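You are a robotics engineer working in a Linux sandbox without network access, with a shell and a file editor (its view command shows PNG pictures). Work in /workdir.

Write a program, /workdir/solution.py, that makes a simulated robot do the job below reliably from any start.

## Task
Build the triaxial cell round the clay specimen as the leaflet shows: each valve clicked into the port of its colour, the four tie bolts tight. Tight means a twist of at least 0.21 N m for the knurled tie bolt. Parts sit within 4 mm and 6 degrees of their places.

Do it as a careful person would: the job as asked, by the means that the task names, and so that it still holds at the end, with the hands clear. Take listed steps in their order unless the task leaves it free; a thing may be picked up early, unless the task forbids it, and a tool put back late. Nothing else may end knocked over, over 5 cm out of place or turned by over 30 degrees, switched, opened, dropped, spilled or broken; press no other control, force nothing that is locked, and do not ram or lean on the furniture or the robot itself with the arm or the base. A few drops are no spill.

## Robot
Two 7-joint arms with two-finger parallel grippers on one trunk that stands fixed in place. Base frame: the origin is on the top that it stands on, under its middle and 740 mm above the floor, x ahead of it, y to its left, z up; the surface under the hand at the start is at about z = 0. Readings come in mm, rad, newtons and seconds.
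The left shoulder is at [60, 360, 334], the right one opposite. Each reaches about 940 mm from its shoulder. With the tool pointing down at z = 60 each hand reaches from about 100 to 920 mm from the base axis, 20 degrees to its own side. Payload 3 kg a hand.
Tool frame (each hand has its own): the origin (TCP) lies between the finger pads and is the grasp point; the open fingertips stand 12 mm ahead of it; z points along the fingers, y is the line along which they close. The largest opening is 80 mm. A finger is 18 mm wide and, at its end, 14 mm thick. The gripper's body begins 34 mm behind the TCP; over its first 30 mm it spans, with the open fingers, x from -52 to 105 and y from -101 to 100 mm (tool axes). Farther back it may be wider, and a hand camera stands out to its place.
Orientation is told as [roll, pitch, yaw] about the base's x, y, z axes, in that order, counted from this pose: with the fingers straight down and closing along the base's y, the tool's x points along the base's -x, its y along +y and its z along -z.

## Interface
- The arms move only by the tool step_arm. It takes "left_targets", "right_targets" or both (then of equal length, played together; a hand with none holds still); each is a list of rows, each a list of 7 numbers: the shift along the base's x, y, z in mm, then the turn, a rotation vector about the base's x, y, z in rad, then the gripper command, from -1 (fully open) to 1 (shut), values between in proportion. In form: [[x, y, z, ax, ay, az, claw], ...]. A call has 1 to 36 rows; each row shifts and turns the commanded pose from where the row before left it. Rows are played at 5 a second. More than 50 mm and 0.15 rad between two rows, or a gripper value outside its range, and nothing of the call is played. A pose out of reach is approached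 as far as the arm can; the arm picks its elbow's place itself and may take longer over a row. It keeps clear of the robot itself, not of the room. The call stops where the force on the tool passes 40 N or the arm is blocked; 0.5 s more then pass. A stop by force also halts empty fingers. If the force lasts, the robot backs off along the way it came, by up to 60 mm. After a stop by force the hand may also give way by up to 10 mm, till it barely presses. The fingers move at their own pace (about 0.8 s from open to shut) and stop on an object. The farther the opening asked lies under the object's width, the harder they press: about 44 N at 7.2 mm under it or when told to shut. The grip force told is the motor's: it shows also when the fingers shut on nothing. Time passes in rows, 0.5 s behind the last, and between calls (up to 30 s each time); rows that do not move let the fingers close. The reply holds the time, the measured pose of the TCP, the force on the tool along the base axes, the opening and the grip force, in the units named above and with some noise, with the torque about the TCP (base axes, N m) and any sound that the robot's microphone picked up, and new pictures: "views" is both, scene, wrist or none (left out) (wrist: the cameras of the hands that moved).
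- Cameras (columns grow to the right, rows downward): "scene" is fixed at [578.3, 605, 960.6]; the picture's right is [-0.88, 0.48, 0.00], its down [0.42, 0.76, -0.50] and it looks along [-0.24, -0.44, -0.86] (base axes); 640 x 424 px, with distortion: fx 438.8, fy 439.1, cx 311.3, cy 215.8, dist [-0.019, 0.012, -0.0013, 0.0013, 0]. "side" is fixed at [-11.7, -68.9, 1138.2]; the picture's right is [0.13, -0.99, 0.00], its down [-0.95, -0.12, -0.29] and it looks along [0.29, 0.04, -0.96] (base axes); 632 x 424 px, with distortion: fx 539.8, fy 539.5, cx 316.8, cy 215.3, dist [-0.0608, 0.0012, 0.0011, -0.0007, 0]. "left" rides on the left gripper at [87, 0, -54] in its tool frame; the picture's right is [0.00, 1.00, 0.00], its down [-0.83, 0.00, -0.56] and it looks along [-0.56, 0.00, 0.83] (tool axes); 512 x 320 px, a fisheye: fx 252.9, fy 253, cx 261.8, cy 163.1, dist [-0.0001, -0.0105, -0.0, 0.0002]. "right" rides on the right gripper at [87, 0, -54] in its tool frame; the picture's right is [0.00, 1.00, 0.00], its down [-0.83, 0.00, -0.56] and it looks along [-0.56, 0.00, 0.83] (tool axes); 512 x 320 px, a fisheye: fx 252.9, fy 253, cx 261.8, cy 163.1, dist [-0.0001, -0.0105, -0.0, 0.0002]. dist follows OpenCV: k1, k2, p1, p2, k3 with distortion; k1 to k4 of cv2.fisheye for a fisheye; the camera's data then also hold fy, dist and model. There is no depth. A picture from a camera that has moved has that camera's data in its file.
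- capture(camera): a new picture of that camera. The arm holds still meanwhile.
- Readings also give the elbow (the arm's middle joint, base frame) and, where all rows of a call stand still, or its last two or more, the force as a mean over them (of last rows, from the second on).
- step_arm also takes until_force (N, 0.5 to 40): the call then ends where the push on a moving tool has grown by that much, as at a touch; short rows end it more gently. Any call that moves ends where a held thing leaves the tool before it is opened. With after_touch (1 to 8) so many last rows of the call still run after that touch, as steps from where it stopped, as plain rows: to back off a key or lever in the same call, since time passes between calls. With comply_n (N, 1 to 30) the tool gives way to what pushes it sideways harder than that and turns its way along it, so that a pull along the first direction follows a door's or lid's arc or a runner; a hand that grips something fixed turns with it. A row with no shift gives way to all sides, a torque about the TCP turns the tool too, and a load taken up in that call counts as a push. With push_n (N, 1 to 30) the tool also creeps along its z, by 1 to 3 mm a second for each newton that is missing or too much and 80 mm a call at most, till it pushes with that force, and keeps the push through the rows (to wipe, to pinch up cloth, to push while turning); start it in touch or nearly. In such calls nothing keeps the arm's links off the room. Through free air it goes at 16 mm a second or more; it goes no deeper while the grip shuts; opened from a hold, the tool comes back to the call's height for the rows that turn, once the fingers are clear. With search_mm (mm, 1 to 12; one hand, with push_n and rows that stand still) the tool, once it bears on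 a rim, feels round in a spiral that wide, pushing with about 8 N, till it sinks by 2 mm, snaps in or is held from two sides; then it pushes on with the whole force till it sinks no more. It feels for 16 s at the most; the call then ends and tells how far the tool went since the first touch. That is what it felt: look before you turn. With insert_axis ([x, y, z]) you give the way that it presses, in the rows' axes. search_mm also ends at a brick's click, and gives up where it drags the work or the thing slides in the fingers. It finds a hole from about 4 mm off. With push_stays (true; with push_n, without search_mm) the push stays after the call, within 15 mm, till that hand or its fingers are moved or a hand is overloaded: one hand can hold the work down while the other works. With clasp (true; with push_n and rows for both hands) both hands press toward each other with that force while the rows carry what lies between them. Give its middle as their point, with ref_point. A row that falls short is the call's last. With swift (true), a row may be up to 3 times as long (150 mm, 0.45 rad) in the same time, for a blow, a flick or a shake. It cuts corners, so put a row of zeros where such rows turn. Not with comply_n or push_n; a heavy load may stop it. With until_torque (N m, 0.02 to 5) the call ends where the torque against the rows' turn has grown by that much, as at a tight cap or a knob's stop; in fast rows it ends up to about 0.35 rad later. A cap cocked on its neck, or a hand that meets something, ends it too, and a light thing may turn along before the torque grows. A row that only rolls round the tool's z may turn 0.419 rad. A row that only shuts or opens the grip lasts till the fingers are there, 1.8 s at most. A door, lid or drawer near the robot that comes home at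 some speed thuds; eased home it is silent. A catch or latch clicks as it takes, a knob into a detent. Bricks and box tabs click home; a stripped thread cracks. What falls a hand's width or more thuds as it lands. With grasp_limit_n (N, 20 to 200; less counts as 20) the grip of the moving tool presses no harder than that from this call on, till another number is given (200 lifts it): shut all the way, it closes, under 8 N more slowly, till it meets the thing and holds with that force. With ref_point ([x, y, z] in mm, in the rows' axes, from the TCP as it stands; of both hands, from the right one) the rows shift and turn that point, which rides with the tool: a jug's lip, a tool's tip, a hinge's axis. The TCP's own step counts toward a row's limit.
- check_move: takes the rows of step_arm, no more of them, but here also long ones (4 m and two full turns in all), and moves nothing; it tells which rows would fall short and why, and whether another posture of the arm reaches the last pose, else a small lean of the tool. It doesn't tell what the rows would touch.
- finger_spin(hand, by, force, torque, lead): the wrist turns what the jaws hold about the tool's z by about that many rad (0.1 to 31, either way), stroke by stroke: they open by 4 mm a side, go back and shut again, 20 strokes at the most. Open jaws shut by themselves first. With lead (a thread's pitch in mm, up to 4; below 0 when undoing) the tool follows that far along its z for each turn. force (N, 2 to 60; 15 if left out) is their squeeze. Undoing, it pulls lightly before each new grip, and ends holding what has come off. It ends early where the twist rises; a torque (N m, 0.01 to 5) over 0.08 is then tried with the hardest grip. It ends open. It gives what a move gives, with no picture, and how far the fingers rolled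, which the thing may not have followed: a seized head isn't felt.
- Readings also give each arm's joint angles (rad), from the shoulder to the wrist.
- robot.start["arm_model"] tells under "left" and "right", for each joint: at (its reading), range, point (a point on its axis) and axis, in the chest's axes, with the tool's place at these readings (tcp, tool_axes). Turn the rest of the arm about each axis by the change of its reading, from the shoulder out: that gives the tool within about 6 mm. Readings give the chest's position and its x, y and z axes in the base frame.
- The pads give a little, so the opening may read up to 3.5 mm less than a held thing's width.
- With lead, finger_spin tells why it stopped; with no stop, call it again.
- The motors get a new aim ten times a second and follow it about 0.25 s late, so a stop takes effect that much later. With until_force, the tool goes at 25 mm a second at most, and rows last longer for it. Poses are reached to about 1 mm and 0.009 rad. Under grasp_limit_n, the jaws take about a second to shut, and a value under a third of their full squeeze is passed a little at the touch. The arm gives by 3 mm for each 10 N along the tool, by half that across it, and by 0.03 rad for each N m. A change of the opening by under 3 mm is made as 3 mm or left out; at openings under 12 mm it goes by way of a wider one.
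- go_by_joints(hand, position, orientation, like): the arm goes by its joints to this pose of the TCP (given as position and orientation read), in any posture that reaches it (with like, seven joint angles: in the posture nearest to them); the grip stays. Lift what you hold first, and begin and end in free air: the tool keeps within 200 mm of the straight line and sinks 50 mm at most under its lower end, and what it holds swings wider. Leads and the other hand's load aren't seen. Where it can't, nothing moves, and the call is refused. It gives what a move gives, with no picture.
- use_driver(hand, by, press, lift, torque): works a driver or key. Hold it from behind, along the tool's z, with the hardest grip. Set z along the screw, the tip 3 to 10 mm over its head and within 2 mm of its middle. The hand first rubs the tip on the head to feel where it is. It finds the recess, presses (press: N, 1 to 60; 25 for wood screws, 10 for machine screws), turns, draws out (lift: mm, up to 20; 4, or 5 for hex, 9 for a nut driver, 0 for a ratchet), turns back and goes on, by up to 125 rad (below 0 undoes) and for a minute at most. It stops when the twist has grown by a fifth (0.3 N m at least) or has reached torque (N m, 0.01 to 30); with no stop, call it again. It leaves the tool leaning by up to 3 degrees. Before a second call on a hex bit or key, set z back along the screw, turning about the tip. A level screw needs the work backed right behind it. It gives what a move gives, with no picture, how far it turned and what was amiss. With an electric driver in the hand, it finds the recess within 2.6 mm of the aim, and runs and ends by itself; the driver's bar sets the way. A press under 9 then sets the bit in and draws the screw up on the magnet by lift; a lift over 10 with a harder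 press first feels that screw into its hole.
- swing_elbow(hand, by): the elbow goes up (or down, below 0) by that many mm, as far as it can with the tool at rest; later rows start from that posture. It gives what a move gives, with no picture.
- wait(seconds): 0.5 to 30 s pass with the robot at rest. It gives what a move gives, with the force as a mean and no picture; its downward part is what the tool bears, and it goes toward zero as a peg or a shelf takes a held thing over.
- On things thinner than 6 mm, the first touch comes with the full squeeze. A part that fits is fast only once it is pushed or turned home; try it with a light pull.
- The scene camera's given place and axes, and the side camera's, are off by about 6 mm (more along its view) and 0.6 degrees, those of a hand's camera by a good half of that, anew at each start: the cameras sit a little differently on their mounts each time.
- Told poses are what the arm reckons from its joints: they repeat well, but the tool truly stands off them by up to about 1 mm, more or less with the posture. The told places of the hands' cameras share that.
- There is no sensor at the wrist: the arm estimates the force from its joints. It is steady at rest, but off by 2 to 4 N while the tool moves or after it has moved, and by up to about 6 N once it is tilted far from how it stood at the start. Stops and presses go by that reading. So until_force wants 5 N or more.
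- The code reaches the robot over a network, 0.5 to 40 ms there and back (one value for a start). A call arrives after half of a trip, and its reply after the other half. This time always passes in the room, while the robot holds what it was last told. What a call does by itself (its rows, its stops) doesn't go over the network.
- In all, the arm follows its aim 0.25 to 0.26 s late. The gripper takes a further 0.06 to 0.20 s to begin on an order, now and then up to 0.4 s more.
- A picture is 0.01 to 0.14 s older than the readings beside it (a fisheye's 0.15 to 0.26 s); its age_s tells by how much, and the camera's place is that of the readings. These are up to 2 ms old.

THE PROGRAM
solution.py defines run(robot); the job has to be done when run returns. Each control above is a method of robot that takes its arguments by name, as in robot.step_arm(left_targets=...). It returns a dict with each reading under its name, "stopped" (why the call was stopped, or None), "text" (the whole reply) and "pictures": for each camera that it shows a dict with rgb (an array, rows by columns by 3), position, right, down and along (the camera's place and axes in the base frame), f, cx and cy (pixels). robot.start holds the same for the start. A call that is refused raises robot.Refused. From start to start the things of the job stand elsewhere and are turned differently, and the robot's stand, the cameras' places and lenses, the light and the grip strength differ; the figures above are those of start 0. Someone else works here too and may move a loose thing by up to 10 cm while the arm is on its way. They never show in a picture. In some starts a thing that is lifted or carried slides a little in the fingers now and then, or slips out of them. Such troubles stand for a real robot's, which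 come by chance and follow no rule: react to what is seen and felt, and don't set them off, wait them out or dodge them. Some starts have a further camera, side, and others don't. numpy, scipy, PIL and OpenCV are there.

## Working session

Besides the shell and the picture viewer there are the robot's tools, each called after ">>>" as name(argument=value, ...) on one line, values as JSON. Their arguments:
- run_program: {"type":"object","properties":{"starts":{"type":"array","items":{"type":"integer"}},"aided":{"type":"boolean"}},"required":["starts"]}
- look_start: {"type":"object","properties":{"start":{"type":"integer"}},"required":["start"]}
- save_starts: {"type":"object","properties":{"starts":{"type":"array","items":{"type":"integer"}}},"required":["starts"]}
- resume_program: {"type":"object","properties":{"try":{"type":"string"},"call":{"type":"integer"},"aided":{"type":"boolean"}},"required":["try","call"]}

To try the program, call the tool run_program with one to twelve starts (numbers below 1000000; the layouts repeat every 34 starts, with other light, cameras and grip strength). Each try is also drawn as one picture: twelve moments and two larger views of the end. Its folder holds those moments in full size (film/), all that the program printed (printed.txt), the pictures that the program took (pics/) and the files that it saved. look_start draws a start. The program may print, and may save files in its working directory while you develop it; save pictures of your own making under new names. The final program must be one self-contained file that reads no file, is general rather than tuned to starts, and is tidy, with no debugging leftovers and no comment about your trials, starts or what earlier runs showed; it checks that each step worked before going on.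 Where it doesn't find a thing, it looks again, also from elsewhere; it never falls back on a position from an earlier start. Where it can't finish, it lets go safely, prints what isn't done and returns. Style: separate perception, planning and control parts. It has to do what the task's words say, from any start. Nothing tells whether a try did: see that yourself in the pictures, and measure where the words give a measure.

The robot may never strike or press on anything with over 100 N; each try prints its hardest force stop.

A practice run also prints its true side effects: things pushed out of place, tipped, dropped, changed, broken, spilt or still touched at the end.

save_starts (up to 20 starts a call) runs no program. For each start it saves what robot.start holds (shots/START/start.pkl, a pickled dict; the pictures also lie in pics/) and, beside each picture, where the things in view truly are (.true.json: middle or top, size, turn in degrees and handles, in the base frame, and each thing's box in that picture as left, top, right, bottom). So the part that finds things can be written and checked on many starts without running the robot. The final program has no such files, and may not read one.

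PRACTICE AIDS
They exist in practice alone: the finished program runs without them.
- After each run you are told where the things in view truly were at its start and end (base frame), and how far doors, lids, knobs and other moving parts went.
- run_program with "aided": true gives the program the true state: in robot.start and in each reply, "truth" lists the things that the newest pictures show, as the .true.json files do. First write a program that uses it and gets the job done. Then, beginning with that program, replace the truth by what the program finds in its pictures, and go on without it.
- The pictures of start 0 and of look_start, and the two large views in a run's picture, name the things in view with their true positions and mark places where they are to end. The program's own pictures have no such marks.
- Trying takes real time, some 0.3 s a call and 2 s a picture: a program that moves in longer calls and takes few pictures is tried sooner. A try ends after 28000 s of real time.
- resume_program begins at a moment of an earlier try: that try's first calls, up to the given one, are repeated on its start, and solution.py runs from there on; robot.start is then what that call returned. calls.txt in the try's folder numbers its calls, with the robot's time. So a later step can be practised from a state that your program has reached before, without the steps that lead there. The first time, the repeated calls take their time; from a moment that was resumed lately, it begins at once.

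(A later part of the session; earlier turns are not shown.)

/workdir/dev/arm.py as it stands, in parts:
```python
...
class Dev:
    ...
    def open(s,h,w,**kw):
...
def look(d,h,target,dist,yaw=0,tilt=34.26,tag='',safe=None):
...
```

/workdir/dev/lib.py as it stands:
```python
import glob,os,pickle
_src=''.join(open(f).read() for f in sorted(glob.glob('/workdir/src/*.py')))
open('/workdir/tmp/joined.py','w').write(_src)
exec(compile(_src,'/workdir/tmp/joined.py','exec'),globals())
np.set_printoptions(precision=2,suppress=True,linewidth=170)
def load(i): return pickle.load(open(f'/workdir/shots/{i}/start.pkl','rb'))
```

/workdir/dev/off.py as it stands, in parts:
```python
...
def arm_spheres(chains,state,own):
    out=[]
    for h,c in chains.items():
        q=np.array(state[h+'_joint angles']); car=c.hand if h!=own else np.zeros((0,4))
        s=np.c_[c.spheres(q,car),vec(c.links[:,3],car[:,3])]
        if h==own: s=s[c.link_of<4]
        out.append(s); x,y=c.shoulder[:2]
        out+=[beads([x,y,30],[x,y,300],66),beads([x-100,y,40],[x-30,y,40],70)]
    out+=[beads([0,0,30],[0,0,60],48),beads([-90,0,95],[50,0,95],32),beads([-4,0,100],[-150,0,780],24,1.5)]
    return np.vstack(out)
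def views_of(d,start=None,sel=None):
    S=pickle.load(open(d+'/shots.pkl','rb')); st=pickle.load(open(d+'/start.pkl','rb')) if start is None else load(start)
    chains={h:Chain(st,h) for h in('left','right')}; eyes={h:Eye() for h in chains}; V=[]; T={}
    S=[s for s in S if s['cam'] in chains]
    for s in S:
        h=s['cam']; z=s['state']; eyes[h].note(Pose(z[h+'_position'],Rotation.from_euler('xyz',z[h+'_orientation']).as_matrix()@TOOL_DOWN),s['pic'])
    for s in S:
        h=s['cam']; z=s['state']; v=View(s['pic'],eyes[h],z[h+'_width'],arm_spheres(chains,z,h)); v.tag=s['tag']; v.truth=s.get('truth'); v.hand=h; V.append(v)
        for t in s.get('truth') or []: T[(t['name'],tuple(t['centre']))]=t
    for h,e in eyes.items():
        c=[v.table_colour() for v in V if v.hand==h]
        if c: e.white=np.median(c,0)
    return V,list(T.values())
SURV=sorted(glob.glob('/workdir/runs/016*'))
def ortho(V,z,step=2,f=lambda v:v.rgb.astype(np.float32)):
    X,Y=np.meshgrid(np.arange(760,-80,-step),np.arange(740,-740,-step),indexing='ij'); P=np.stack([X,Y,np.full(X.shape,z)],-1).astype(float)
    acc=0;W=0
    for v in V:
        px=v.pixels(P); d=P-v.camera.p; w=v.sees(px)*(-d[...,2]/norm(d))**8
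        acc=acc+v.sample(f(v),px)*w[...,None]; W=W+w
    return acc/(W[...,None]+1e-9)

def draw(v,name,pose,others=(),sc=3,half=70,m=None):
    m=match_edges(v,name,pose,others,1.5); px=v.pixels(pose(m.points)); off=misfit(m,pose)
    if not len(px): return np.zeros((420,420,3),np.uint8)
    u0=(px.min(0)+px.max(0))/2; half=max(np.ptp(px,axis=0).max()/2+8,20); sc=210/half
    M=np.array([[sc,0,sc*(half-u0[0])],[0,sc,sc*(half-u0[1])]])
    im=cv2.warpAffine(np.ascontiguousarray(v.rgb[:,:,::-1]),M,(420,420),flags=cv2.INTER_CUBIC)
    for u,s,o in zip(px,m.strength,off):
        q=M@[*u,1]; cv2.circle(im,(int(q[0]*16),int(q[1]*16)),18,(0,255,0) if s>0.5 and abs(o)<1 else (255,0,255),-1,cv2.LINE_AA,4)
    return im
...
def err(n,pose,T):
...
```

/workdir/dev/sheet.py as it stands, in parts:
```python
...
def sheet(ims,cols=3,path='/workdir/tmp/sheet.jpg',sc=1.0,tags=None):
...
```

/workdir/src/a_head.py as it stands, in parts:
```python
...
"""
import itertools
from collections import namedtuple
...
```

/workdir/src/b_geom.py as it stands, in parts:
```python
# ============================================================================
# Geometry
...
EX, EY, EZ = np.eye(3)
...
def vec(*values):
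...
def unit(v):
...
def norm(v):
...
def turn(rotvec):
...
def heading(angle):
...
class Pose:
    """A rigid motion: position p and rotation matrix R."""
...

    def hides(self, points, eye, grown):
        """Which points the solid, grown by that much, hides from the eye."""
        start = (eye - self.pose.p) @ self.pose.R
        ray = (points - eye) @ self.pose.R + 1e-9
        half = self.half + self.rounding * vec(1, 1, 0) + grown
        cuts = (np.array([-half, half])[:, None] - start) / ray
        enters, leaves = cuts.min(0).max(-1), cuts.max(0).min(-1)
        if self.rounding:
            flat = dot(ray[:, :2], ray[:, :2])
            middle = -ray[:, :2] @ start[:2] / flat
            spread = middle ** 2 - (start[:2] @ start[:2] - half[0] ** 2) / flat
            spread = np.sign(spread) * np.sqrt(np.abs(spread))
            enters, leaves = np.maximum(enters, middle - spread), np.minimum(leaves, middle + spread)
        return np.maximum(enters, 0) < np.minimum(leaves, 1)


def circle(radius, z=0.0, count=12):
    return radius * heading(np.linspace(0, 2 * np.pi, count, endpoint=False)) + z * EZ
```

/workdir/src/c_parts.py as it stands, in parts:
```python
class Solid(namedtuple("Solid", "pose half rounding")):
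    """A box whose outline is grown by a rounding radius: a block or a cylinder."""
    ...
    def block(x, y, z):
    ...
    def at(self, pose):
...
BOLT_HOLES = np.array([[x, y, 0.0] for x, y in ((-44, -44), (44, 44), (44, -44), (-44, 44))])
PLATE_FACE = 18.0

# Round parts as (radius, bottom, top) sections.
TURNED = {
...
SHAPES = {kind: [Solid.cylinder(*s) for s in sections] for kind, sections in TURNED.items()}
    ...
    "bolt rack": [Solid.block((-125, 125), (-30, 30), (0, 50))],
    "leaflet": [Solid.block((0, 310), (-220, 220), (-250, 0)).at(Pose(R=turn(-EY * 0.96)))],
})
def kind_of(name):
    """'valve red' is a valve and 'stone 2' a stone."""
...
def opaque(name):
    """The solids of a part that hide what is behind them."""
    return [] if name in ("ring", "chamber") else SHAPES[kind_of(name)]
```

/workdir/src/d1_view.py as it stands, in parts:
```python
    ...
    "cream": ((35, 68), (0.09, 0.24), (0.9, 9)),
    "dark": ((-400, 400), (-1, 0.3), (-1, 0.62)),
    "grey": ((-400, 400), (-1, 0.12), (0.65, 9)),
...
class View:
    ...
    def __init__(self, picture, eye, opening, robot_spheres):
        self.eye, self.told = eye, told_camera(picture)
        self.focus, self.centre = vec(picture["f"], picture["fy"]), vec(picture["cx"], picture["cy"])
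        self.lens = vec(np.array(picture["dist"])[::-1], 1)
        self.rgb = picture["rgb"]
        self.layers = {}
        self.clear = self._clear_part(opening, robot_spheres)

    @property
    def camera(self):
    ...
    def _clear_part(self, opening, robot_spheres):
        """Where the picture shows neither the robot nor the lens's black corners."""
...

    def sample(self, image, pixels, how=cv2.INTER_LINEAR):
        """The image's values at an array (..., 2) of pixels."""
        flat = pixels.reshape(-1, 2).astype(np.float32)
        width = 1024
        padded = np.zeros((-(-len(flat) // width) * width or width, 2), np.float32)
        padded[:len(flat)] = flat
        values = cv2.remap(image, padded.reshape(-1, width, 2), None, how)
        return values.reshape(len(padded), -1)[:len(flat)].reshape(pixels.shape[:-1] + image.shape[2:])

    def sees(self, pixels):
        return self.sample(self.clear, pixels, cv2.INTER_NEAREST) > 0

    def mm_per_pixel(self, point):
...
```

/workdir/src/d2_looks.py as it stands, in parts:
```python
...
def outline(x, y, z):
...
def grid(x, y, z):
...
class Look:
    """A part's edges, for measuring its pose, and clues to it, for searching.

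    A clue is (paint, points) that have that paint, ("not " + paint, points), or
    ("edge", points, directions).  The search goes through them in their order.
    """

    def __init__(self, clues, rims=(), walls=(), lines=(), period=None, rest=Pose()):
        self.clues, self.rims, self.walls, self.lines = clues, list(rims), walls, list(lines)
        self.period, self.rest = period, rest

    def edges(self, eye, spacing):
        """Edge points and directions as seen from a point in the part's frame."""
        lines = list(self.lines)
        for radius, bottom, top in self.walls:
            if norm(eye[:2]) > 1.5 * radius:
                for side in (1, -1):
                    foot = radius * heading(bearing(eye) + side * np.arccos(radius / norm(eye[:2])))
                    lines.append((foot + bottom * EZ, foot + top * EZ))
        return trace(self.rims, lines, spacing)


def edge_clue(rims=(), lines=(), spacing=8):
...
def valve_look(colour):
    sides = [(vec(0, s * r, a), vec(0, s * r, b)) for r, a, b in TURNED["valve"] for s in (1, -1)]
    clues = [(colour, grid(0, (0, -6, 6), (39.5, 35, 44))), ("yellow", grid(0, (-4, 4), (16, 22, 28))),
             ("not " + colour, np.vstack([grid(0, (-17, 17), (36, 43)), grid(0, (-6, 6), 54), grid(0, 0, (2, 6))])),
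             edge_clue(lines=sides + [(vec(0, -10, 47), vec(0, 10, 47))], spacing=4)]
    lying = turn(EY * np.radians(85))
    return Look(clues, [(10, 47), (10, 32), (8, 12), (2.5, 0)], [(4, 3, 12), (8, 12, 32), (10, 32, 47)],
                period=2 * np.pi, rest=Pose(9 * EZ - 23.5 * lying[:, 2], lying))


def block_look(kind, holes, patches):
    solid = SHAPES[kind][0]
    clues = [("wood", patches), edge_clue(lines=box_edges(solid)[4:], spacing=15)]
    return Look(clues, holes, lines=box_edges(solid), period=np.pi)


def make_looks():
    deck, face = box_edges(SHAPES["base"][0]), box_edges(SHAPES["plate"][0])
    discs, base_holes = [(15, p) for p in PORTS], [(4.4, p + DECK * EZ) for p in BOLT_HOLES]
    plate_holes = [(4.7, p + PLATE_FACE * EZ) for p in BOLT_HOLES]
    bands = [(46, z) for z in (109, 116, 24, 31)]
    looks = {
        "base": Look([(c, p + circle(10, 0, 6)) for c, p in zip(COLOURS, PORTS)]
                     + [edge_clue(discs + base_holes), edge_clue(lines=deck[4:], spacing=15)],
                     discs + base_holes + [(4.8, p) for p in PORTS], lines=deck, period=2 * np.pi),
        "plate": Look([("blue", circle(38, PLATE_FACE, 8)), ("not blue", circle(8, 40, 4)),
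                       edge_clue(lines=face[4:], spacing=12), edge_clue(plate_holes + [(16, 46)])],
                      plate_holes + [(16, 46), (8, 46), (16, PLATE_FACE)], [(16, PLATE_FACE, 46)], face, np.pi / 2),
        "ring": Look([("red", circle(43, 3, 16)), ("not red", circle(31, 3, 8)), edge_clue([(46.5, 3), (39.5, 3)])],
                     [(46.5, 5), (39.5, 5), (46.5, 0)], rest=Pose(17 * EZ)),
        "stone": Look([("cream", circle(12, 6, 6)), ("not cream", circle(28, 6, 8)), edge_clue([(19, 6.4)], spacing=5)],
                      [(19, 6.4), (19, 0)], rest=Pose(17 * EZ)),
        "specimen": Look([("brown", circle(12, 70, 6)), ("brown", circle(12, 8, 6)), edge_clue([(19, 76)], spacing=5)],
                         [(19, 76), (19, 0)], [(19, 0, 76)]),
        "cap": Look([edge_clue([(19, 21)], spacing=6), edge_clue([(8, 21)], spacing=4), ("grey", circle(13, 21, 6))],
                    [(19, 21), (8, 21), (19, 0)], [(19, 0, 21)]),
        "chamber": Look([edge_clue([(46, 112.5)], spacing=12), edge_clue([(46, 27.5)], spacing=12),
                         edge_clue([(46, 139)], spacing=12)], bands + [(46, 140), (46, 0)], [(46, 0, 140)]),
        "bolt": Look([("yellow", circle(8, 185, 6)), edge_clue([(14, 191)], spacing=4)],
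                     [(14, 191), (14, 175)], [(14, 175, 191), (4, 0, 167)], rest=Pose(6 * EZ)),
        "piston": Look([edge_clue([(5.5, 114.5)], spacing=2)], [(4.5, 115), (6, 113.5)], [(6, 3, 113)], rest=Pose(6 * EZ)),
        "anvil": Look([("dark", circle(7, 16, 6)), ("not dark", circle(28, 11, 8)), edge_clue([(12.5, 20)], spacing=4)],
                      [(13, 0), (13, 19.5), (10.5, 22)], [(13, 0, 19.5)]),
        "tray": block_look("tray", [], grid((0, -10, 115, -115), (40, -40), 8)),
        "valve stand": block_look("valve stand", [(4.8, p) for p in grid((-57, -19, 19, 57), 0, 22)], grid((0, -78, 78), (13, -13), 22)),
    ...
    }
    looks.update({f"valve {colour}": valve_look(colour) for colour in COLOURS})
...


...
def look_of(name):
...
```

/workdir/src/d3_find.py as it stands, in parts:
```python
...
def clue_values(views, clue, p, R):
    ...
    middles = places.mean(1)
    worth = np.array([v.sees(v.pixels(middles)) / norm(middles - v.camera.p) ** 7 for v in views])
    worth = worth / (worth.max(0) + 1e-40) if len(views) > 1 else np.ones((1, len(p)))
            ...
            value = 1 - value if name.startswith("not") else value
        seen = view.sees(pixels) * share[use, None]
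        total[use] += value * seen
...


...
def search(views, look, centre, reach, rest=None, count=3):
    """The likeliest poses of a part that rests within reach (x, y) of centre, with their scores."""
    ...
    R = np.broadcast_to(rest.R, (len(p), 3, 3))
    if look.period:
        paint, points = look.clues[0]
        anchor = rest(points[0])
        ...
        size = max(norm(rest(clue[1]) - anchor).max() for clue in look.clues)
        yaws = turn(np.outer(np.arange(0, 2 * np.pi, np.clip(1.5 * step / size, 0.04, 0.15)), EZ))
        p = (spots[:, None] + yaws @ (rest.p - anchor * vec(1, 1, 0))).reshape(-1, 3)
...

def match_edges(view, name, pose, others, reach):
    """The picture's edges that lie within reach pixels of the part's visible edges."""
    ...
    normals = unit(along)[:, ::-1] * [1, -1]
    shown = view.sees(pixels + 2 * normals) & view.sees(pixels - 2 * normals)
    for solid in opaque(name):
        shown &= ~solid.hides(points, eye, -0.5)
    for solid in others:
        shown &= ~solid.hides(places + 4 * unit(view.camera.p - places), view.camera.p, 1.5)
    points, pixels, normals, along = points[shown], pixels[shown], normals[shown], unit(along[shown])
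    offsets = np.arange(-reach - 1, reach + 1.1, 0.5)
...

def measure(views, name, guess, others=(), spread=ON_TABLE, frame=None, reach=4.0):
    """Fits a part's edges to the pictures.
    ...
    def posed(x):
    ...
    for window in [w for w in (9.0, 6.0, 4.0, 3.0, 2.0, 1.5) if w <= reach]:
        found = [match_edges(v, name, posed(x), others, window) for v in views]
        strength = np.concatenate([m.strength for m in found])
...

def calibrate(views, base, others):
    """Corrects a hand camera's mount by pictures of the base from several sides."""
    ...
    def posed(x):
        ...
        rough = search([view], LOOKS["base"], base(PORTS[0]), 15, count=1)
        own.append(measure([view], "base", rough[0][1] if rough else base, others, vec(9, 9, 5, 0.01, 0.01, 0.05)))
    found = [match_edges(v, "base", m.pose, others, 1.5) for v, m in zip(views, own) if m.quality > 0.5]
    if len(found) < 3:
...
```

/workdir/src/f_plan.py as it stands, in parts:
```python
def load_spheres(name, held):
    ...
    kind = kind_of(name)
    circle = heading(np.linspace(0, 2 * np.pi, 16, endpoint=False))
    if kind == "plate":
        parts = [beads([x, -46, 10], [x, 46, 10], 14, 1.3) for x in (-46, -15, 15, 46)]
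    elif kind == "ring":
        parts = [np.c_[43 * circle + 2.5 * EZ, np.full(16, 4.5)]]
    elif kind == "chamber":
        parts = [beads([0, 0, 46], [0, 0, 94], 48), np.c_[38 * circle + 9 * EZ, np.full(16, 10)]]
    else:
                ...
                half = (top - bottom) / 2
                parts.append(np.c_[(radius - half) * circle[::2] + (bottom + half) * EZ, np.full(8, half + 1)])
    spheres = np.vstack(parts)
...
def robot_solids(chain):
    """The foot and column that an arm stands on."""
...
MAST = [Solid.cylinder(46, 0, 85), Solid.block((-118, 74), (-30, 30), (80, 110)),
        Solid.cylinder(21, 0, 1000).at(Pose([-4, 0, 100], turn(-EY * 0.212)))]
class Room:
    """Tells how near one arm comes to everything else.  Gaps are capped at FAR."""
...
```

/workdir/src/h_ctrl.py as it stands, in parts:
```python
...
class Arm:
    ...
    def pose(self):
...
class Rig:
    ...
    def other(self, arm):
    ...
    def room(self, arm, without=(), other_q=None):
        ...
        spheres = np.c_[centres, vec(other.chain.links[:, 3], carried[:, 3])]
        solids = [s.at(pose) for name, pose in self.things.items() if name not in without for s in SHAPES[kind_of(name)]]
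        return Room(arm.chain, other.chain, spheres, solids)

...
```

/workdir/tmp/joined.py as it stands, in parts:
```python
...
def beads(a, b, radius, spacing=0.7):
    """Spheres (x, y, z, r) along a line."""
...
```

View /workdir/tmp/sheet.jpg

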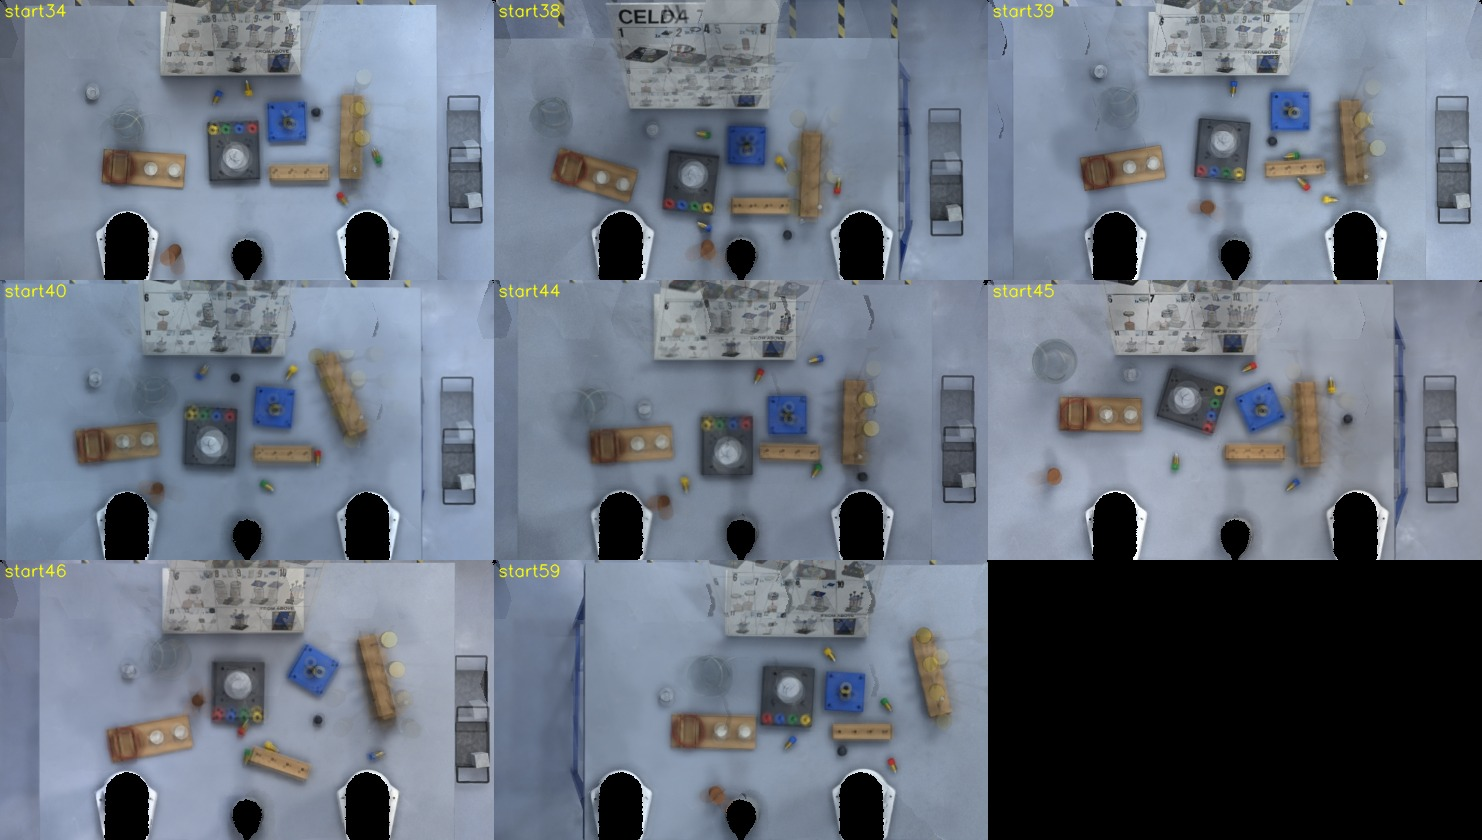

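```bash
cd /workdir && python3 - <<'E'
import re
def sub(f,a,b):
    s=open(f).read(); assert a in s,(f,a); open(f,'w').write(s.replace(a,b))
s=open('src/b_geom.py').read()
i=s.index("    def hides(self"); j=s.index("def circle(")
s=s[:i].rstrip()+"\n\n\n"+s[j:]
s=s.rstrip()+'''

    def first_hit(self, eye, rays, grown=0.0):
        """How many times each ray goes from the eye to the solid, grown by that much."""
        start = (eye - self.pose.p) @ self.pose.R
        rays = rays @ self.pose.R + 1e-9
        half = self.half + self.rounding * vec(1, 1, 0) + grown
        enters, leaves = 0.0, np.inf
        for k in range(3):
            middle, spread = -start[k] / rays[..., k], np.abs(half[k] / rays[..., k])
            enters, leaves = np.maximum(enters, middle - spread), np.minimum(leaves, middle + spread)
        if self.rounding:
            flat = rays[..., 0] ** 2 + rays[..., 1] ** 2
            middle = -rays[..., :2] @ start[:2] / flat
            spread = middle ** 2 - (start[:2] @ start[:2] - half[0] ** 2) / flat
            spread = np.sign(spread) * np.sqrt(np.abs(spread))
            enters, leaves = np.maximum(enters, middle - spread), np.minimum(leaves, middle + spread)
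        return np.where(enters < leaves, enters, np.inf)


'''
open('src/b_geom.py','w').write(s)
sub('src/a_head.py','import itertools','import copy\nimport itertools')
sub('src/c_parts.py','''    "leaflet": [Solid.block((0, 310), (-220, 220), (-250, 0)).at(Pose(R=turn(-EY * 0.96)))],''','''    "leaflet": [Solid.block((0, 310), (-212, 212), (-250, 0)).at(LEAFLET_FACE)],''')
sub('src/c_parts.py','PLATE_FACE = 18.0\n','PLATE_FACE = 18.0\nLEAFLET_FACE = Pose(R=turn(-EY * 0.96))\n')
sub('src/c_parts.py','''    return [] if name in ("ring", "chamber") else SHAPES[kind_of(name)]
''','''    return [] if name in ("ring", "chamber") else SHAPES[kind_of(name)]


def solids_of(things, without=()):
    return [s.at(pose) for name, pose in things.items() if name not in without for s in SHAPES[kind_of(name)]]
''')
sub('src/d1_view.py','''    "dark": (''','''    "paper": ((30, 90), (0.08, 0.3), (0.45, 9)),
    "dark": (''')
sub('src/d1_view.py','''        self.clear = self._clear_part(opening, robot_spheres)
''','''        self.clear = self._clear_part(opening, robot_spheres)
        self.depth = self.clear * np.float32(1e4)
''')
sub('src/d1_view.py','''    def sample(self, image''','''    def rays(self, pixels):
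        """Unit vectors from the camera through the pixels."""
        flat = (pixels - self.centre) / self.focus
        angles = np.linspace(0, 1.4, 100)
        angle = np.interp(norm(flat), angles * np.polyval(self.lens, angles ** 2), angles)[..., None]
        return np.concatenate([unit(flat) * np.sin(angle), np.cos(angle)], -1) @ self.camera.R.T

    def behind(self, solids):
        """The same view, knowing that these solids hide a part of it."""
        rows, columns = self.clear.shape
        rays = self.rays(np.dstack(np.meshgrid(np.arange(0.5, columns, 2), np.arange(0.5, rows, 2))))
        depth, eye = np.full(rays.shape[:2], 1e4, np.float32), self.camera.p
        for solid in solids:
            size, towards = norm(solid.half + solid.rounding * vec(1, 0, 0)) + 3, solid.pose.p - eye
            near = rays @ towards > np.sqrt(max(towards @ towards - size ** 2, 0)) - size * (norm(towards) < size)
            depth[near] = np.minimum(depth[near], solid.first_hit(eye, rays[near], 1.5))
        view = copy.copy(self)
        view.depth = np.minimum(self.depth, cv2.resize(depth, (columns, rows), interpolation=cv2.INTER_NEAREST))
        return view

    def sample(self, image''')
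sub('src/d1_view.py','''    def sees(self, pixels):
        return self.sample(self.clear, pixels, cv2.INTER_NEAREST) > 0
''','''    def sees(self, points, pixels=None):
        pixels = self.pixels(points) if pixels is None else pixels
        return self.sample(self.depth, pixels, cv2.INTER_NEAREST) > np.maximum(norm(points - self.camera.p) - 5, 0)
''')
sub('src/d3_find.py','v.sees(v.pixels(middles))','v.sees(middles)')
sub('src/d3_find.py','view.sees(pixels) * share','view.sees(places[use], pixels) * share')
sub('src/d3_find.py','''    shown = view.sees(pixels + 2 * normals) & view.sees(pixels - 2 * normals)
    for solid in opaque(name):
        shown &= ~solid.hides(points, eye, -0.5)
    for solid in others:
        shown &= ~solid.hides(places + 4 * unit(view.camera.p - places), view.camera.p, 1.5)
''','''    shown = view.sees(places, pixels + 2 * normals) & view.sees(places, pixels - 2 * normals)
    for solid in opaque(name):
        shown &= solid.first_hit(eye, points - eye, -0.5) > 1
''')
sub('src/d3_find.py','def match_edges(view, name, pose, others, reach)','def match_edges(view, name, pose, reach)')
sub('src/d3_find.py','def measure(views, name, guess, others=(), spread','def measure(views, name, guess, spread')
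sub('src/d3_find.py','match_edges(v, name, posed(x), others, window)','match_edges(v, name, posed(x), window)')
sub('src/d3_find.py','def calibrate(views, base, others)','def calibrate(views, base)')
sub('src/d3_find.py','else base, others, vec','else base, vec')
sub('src/d3_find.py','m.pose, others, 1.5','m.pose, 1.5')
sub('src/d3_find.py','np.arange(0, 2 * np.pi, np.clip(1.5','np.arange(-look.swing, look.swing, np.clip(1.5')
sub('src/d3_find.py','    if look.period:\n','    if look.swing:\n')
sub('src/d2_looks.py','period=None, rest=Pose()','swing=0.0, rest=Pose()')
sub('src/d2_looks.py','self.period, self.rest = period, rest','self.swing, self.rest = swing, rest')
sub('src/d2_looks.py','period=2 * np.pi, rest','swing=np.pi, rest')
sub('src/d2_looks.py','period=np.pi)','swing=np.pi / 2)')
sub('src/d2_looks.py','period=2 * np.pi),','swing=np.pi),')
sub('src/d2_looks.py','face, np.pi / 2)','face, np.pi)')
sub('src/d2_looks.py','''    ("edge", points, directions).  The search goes through them in their order.
''','''    ("edge", points, directions).  The search goes through them in their order, and
    tries the part in its pose of rest, turned by up to swing either way.
''')
sub('src/d2_looks.py','def make_looks():','''def leaflet_look():
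    sides = [LEAFLET_FACE([a, b]) for a, b in outline((0, 297), (-210, 210), 0)]
    margin = LEAFLET_FACE(np.vstack([grid(8, (0, -100, 100), 0), grid((12, 90), (-203, 203), 0)]))
    beside = np.vstack([grid(-14, (0, -100, 100, -200, 200), 0), LEAFLET_FACE(grid((12, 60), (-230, 230), 0))])
    clues = [("paper", margin), ("not paper", beside), edge_clue(lines=sides[3:], spacing=25),
             edge_clue(lines=sides[::2], spacing=20)]
    return Look(clues, lines=sides, swing=0.6)


def make_looks():''')
sub('src/d2_looks.py','''        "tray": block_look''','''        "leaflet": leaflet_look(),
        "tray": block_look''')
sub('src/h_ctrl.py','''        solids = [s.at(pose) for name, pose in self.things.items() if name not in without for s in SHAPES[kind_of(name)]]
        return Room(arm.chain, other.chain, spheres, solids)''','''        return Room(arm.chain, other.chain, spheres, solids_of(self.things, without))''')
sub('src/f_plan.py','''    circle = heading(np.linspace(0, 2 * np.pi, 16, endpoint=False))\n''','')
sub('src/f_plan.py','43 * circle + 2.5 * EZ','circle(43, 2.5, 16)')
sub('src/f_plan.py','38 * circle + 9 * EZ','circle(38, 9, 16)')
sub('src/f_plan.py','(radius - half) * circle[::2] + (bottom + half) * EZ','circle(radius - half, bottom + half, 8)')
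sub('dev/off.py','match_edges(v,name,pose,others,1.5)','match_edges(v.behind(others),name,pose,1.5)')
sub('dev/off.py','w=v.sees(px)*','w=v.sees(P,px)*')
sub('dev/off.py',''' x,y=c.shoulder[:2]
        out+=[beads([x,y,30],[x,y,300],66),beads([x-100,y,40],[x-30,y,40],70)]
    out+=[beads([0,0,30],[0,0,60],48),beads([-90,0,95],[50,0,95],32),beads([-4,0,100],[-150,0,780],24,1.5)]
''','\n')
sub('dev/off.py',"arm_spheres(chains,z,h)); v.tag","arm_spheres(chains,z,h)).behind(MAST+robot_solids(chains['left'])+robot_solids(chains['right'])); v.tag")
E
cat > dev/t_stock.py <<'E'
from off import *
import time,sys
from collections import defaultdict
out=defaultdict(list); tm=defaultdict(float)
ORDER=["leaflet","base","plate","tray","bolt rack","valve stand","ring","stone 1","stone 2","specimen","bolt 1","bolt 2","bolt 3","bolt 4","valve blue","valve green","valve red","valve yellow","anvil","chamber","cap"]
for d in SURV:
    V,T=views_of(d); things={}
    for n in ORDER:
        t=time.time(); f=search(V,look_of(n),vec(330,0,0),(390,700)); things[n]=f[0][1]
        m=measure(V,n,f[0][1])
        V=[v.behind(solids_of({n:things[n]})) for v in V]; tm[n]+=time.time()-t
        e=norm(err(n,f[0][1],T))
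        out[n].append(f'{f[0][0]:.2f}/{f[1][0]:.2f} q{m.quality:.1f} '+(f'{e:3.0f}{norm(err(n,m.pose,T)):3.0f}' if e==e else '      '))
    print(d[-7:],things['leaflet'].p,things['leaflet'].yaw)
for n in out: print(f'{n:12s} {tm[n]/len(SURV):.1f}s','|'.join(out[n]))
E
cd dev && python3 t_stock.py
```

```text
Traceback (most recent call last):
  File "/workdir/dev/t_stock.py", line 7, in <module>
    V,T=views_of(d); things={}
        ~~~~~~~~^^^
  File "/workdir/dev/off.py", line 19, in views_of
    h=s['cam']; z=s['state']; v=View(s['pic'],eyes[h],z[h+'_width'],arm_spheres(chains,z,h)).behind(MAST+robot_solids(chains['left'])+robot_solids(chains['right'])); v.tag=s['tag']; v.truth=s.get('truth'); v.hand=h; V.append(v)
                                ~~~~~~~~~~~~~~~~~~~~~~~~~~~~~~~~~~~~~~~~~~~~~~~~~~~~~~~~~~~~~~~~~~~^^^^^^^^^^^^^^^^^^^^^^^^^^^^^^^^^^^^^^^^^^^^^^^^^^^^^^^^^^^^^^^^^
  File "/workdir/tmp/joined.py", line 311, in behind
    depth[near] = np.minimum(depth[near], solid.first_hit(eye, rays[near], 1.5))
                                          ^^^^^^^^^^^^^^^
AttributeError: 'Solid' object has no attribute 'first_hit'
```

```bash
cd /workdir && sed -n 60,135p src/b_geom.py
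```

```text
class Pose:
    """A rigid motion: position p and rotation matrix R."""

    def __init__(self, p=(0, 0, 0), R=np.eye(3)):
        self.p, self.R = np.array(p, float), np.array(R, float)

    @staticmethod
    def flat(p, yaw=0.0):
        return Pose(p, turn(EZ * yaw))

    @staticmethod
    def tool(p, yaw=0.0, tilt=0.0):
        """Fingers down; yaw is where the hand's camera faces, and tilt lifts that camera."""
        return Pose(p, turn(EZ * yaw) @ turn(EY * tilt) @ TOOL_DOWN)

    def __mul__(self, other):
        return Pose(self(other.p), self.R @ other.R)

    def __call__(self, points):
        return np.asarray(points, float) @ self.R.T + self.p

    def inverse(self):
        return Pose(-self.R.T @ self.p, self.R.T)

    def shifted(self, by):
        return Pose(self.p + by, self.R)

    def nudged(self, twist):
        """Shifted by twist[:3] and turned about its origin by twist[3:], in outer axes."""
        return Pose(self.p + twist[:3], turn(twist[3:]) @ self.R)

    def twist_to(self, other):
        return vec(other.p - self.p, rotvec_of(other.R @ self.R.T))

    @property
    def axis(self):
        return self.R[:, 2]

    @property
    def yaw(self):
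        return bearing(self.R[:, 0])


def circle(radius, z=0.0, count=12):
    return radius * heading(np.linspace(0, 2 * np.pi, count, endpoint=False)) + z * EZ

    def first_hit(self, eye, rays, grown=0.0):
        """How many times each ray goes from the eye to the solid, grown by that much."""
        start = (eye - self.pose.p) @ self.pose.R
        rays = rays @ self.pose.R + 1e-9
        half = self.half + self.rounding * vec(1, 1, 0) + grown
        enters, leaves = 0.0, np.inf
        for k in range(3):
            middle, spread = -start[k] / rays[..., k], np.abs(half[k] / rays[..., k])
            enters, leaves = np.maximum(enters, middle - spread), np.minimum(leaves, middle + spread)
        if self.rounding:
            flat = rays[..., 0] ** 2 + rays[..., 1] ** 2
            middle = -rays[..., :2] @ start[:2] / flat
            spread = middle ** 2 - (start[:2] @ start[:2] - half[0] ** 2) / flat
            spread = np.sign(spread) * np.sqrt(np.abs(spread))
            enters, leaves = np.maximum(enters, middle - spread), np.minimum(leaves, middle + spread)
        return np.where(enters < leaves, enters, np.inf)
```

```bash
cd /workdir && python3 - <<'E'
b=open('src/b_geom.py').read(); c=open('src/c_parts.py').read()
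i=b.index("    def first_hit"); fh=b[i:]; b=b[:i].rstrip()+"\n\n\n"
j=c.index("# ======"); solid=c[:j].strip(); c=c[j:]
open('src/b_geom.py','w').write(b+solid+"\n\n"+fh); open('src/c_parts.py','w').write(c)
E
cd dev && python3 t_stock.py
```

```text
Traceback (most recent call last):
  File "/workdir/dev/t_stock.py", line 13, in <module>
    out[n].append(f'{f[0][0]:.2f}/{f[1][0]:.2f} q{m.quality:.1f} '+(f'{e:3.0f}{norm(err(n,m.pose,T)):3.0f}' if e==e else '      '))
                                   ~^^^
IndexError: list index out of range
```

```bash
cd /workdir/dev && sed -i 's|{f\[1\]\[0\]:.2f}|{f[1][0] if len(f)>1 else 0:.2f}|' t_stock.py && time python3 t_stock.py
```

```text
start34 [535.41  47.     0.  ] 5.551115123125783e-16
start38 [433.41 128.     0.  ] 5.551115123125783e-16
start39 [532.41  53.     0.  ] 5.551115123125783e-16
start40 [535.41 107.     0.  ] 5.551115123125783e-16
start44 [520.41  50.     0.  ] 5.551115123125783e-16
start45 [535.41 152.     0.  ] 5.551115123125783e-16
start46 [541.41  41.     0.  ] 5.551115123125783e-16
start59 [ 532.41 -172.      0.  ] 5.551115123125783e-16
leaflet      1.7s 0.85/0.55 q0.7       |0.81/0.56 q0.6       |0.84/0.82 q0.7       |0.75/0.68 q0.4       |0.83/0.78 q0.7       |0.81/0.72 q0.6       |0.82/0.69 q0.5       |0.85/0.79 q0.7       
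base         1.1s 0.90/0.69 q0.6   3  2|0.91/0.72 q0.7   3  3|0.88/0.63 q0.6   3  4|0.84/0.65 q0.6   2  6|0.87/0.66 q0.5   4  6|0.91/0.71 q0.7   5  3|0.85/0.67 q0.6   3  2|0.79/0.64 q0.5   8  6
plate        2.0s 0.89/0.00 q0.6   1  2|0.88/0.00 q0.7   2  2|0.89/0.00 q0.6   4  5|0.89/0.00 q0.6   6  5|0.87/0.00 q0.6   5  5|0.90/0.00 q0.7   4  4|0.88/0.00 q0.7   4  4|0.83/0.57 q0.5   6  6
tray         3.2s 0.92/0.71 q0.8       |0.92/0.70 q0.5       |0.94/0.72 q0.7       |0.91/0.73 q0.6       |0.92/0.70 q0.6       |0.94/0.71 q0.8       |0.92/0.69 q0.6       |0.88/0.70 q0.5       
bolt rack    3.1s 0.77/0.62 q0.6       |0.77/0.67 q0.7       |0.80/0.64 q0.7       |0.78/0.65 q0.6       |0.74/0.60 q0.7       |0.82/0.66 q0.8       |0.87/0.78 q0.7       |0.76/0.67 q0.6       
valve stand  1.7s 0.96/0.79 q0.6       |0.97/0.82 q0.7       |0.95/0.76 q0.6       |0.96/0.81 q0.6       |0.96/0.76 q0.5       |0.96/0.73 q0.8       |0.94/0.73 q0.6       |0.91/0.78 q0.5       
ring         1.1s 0.91/0.47 q0.8   3  2|0.89/0.46 q0.5   5  4|0.91/0.47 q0.7   3  3|0.86/0.53 q0.5   3  4|0.88/0.47 q0.6   2  0|0.94/0.48 q0.7   2  2|0.90/0.49 q0.6   5  4|0.83/0.49 q0.5   3  1
stone 1      0.6s 0.98/0.97 q0.8   3  3|0.96/0.95 q0.6   4  4|0.97/0.94 q0.7   2  2|0.96/0.96 q0.5   4  3|0.97/0.94 q0.5   1  1|0.98/0.98 q0.8   3  2|0.98/0.96 q0.5   3  4|0.88/0.87 q0.4   3  2
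stone 2      0.6s 0.98/0.97 q0.8   3  3|0.96/0.95 q0.5   4  6|0.97/0.94 q0.6   2  1|0.96/0.96 q0.5   4  3|0.97/0.94 q0.6   1  1|0.98/0.98 q0.9   3  2|0.98/0.96 q0.6   3  4|0.88/0.87 q0.5   3  2
specimen     0.6s 0.92/0.54 q0.9   2  2|0.92/0.62 q0.8   4  5|0.94/0.62 q0.7   1  1|0.92/0.55 q0.5   3  3|0.91/0.58 q0.6   1  1|0.95/0.55 q0.9   3  3|0.90/0.59 q0.6   4  3|0.84/0.56 q0.7   1  2
bolt 1       0.5s 0.94/0.89 q0.6   0  2|0.88/0.88 q0.6  97 99|0.92/0.91 q0.8   2  2|0.87/0.86 q0.6  96 96|0.91/0.90 q0.6   3  2|0.91/0.91 q0.8 101 99|0.93/0.93 q0.7  52 51|0.92/0.88 q0.8  98100
bolt 2       0.5s 0.89/0.88 q0.6  52 53|0.88/0.86 q0.7   3  1|0.91/0.88 q0.8 100 98|0.86/0.86 q0.7   2  4|0.90/0.83 q0.6 102100|0.91/0.89 q0.8  50 49|0.93/0.91 q0.7 101101|0.88/0.87 q0.8   6  6
bolt 3       0.5s 0.88/0.87 q0.6 100 98|0.86/0.85 q0.6  49 49|0.88/0.84 q0.8  49 48|0.86/0.85 q0.7   3  5|0.83/0.76 q0.6  51 50|0.89/0.88 q0.7   4  5|0.91/0.88 q0.7   4  2|0.87/0.73 q0.7  52 51
bolt 4       0.5s 0.87/0.53 q0.6   2  3|0.85/0.56 q0.7   2  2|0.84/0.53 q0.8   3  3|0.85/0.49 q0.7  47 45|0.76/0.50 q0.6   4  3|0.88/0.52 q0.7   4  5|0.88/0.55 q0.7   3  2|0.73/0.54 q0.7   6  6
valve blue   0.5s 0.86/0.73 q0.7   3  4|0.88/0.68 q0.6   3  3|0.86/0.71 q0.5   3  4|0.76/0.71 q0.5   3  2|0.84/0.69 q0.7   6  6|0.85/0.68 q0.6   4  5|0.80/0.67 q0.7   3  4|0.76/0.68 q0.4   8  6
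valve green  0.4s 0.87/0.71 q0.7   1  2|0.84/0.69 q0.6   5  4|0.87/0.76 q0.7   2  3|0.89/0.70 q0.7   6  6|0.85/0.71 q0.6   5  4|0.85/0.72 q0.7   2  3|0.81/0.66 q0.6   2  3|0.78/0.71 q0.6   9  5
valve red    0.4s 0.84/0.72 q0.5   5  3|0.85/0.71 q0.7   3  2|0.87/0.72 q0.6   1  3|0.80/0.67 q0.6   8  7|0.85/0.70 q0.6   3  4|0.86/0.70 q0.7   2  5|0.79/0.71 q0.6   1  1|0.78/0.68 q0.6   8  5
valve yellow 0.5s 0.91/0.79 q0.7   3  4|0.89/0.80 q0.6   3  3|0.89/0.80 q0.6   3  3|0.88/0.78 q0.5   5  6|0.84/0.77 q0.5   3  2|0.90/0.83 q0.8   7  6|0.82/0.79 q0.6   3  2|0.88/0.79 q0.6   8  6
anvil        0.6s 0.84/0.70 q0.6   2  2|0.93/0.77 q0.8   2  3|0.84/0.67 q0.7   3  4|0.84/0.62 q0.6   3  6|0.72/0.71 q0.6   5  4|0.91/0.63 q0.8   5  6|0.91/0.67 q0.6   4  3|0.76/0.74 q0.7 498501
chamber      1.8s 0.56/0.30 q0.7   2  2|0.52/0.40 q0.6   4  4|0.49/0.29 q0.5   4  3|0.45/0.37 q0.5   3  3|0.44/0.31 q0.4   1  1|0.55/0.33 q0.6   3  2|0.43/0.38 q0.5   4  4|0.41/0.31 q0.4   5  3
cap          1.7s 0.84/0.53 q0.8   2  3|0.80/0.56 q0.6   3  4|0.85/0.55 q0.7   5  4|0.77/0.53 q0.6   3  3|0.78/0.57 q0.6   1  1|0.85/0.55 q0.7   1  2|0.82/0.58 q0.6   4  4|0.75/0.57 q0.6   1  0
real	3m11.192s
user	3m29.613s
sys	0m2.694s
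```

```bash
cd /workdir/dev && cat > t_anv.py <<'E'
from off import *
ims=[];tags=[]
ORDER=["leaflet","base","plate","tray","bolt rack","valve stand"]
ALLT={}
for d in SURV:
    V,T=views_of(d); things={}
    for n in ORDER:
        f=search(V,look_of(n),vec(330,0,0),(390,700)); things[n]=f[0][1]
        V=[v.behind(solids_of({n:things[n]})) for v in V]
    ALLT[d]=things
    for s,p in search(V,look_of('anvil'),vec(330,0,0),(390,700)):
        v=max(V,key=lambda v:v.sees(p([0,0,16])[None])[0]/norm(p.p-v.camera.p))
        ims.append(draw(v,'anvil',p)); tags.append(f"{d[-2:]} {s:.2f} {p.p[:2].round()} q{measure(V,'anvil',p).quality:.2f}")
pickle.dump({d:{n:(p.p,p.R) for n,p in t.items()} for d,t in ALLT.items()},open('/workdir/tmp/big.pkl','wb'))
sheet(ims,6,sc=0.55,tags=tags)
E
python3 t_anv.py
```

```text
(no output)
```

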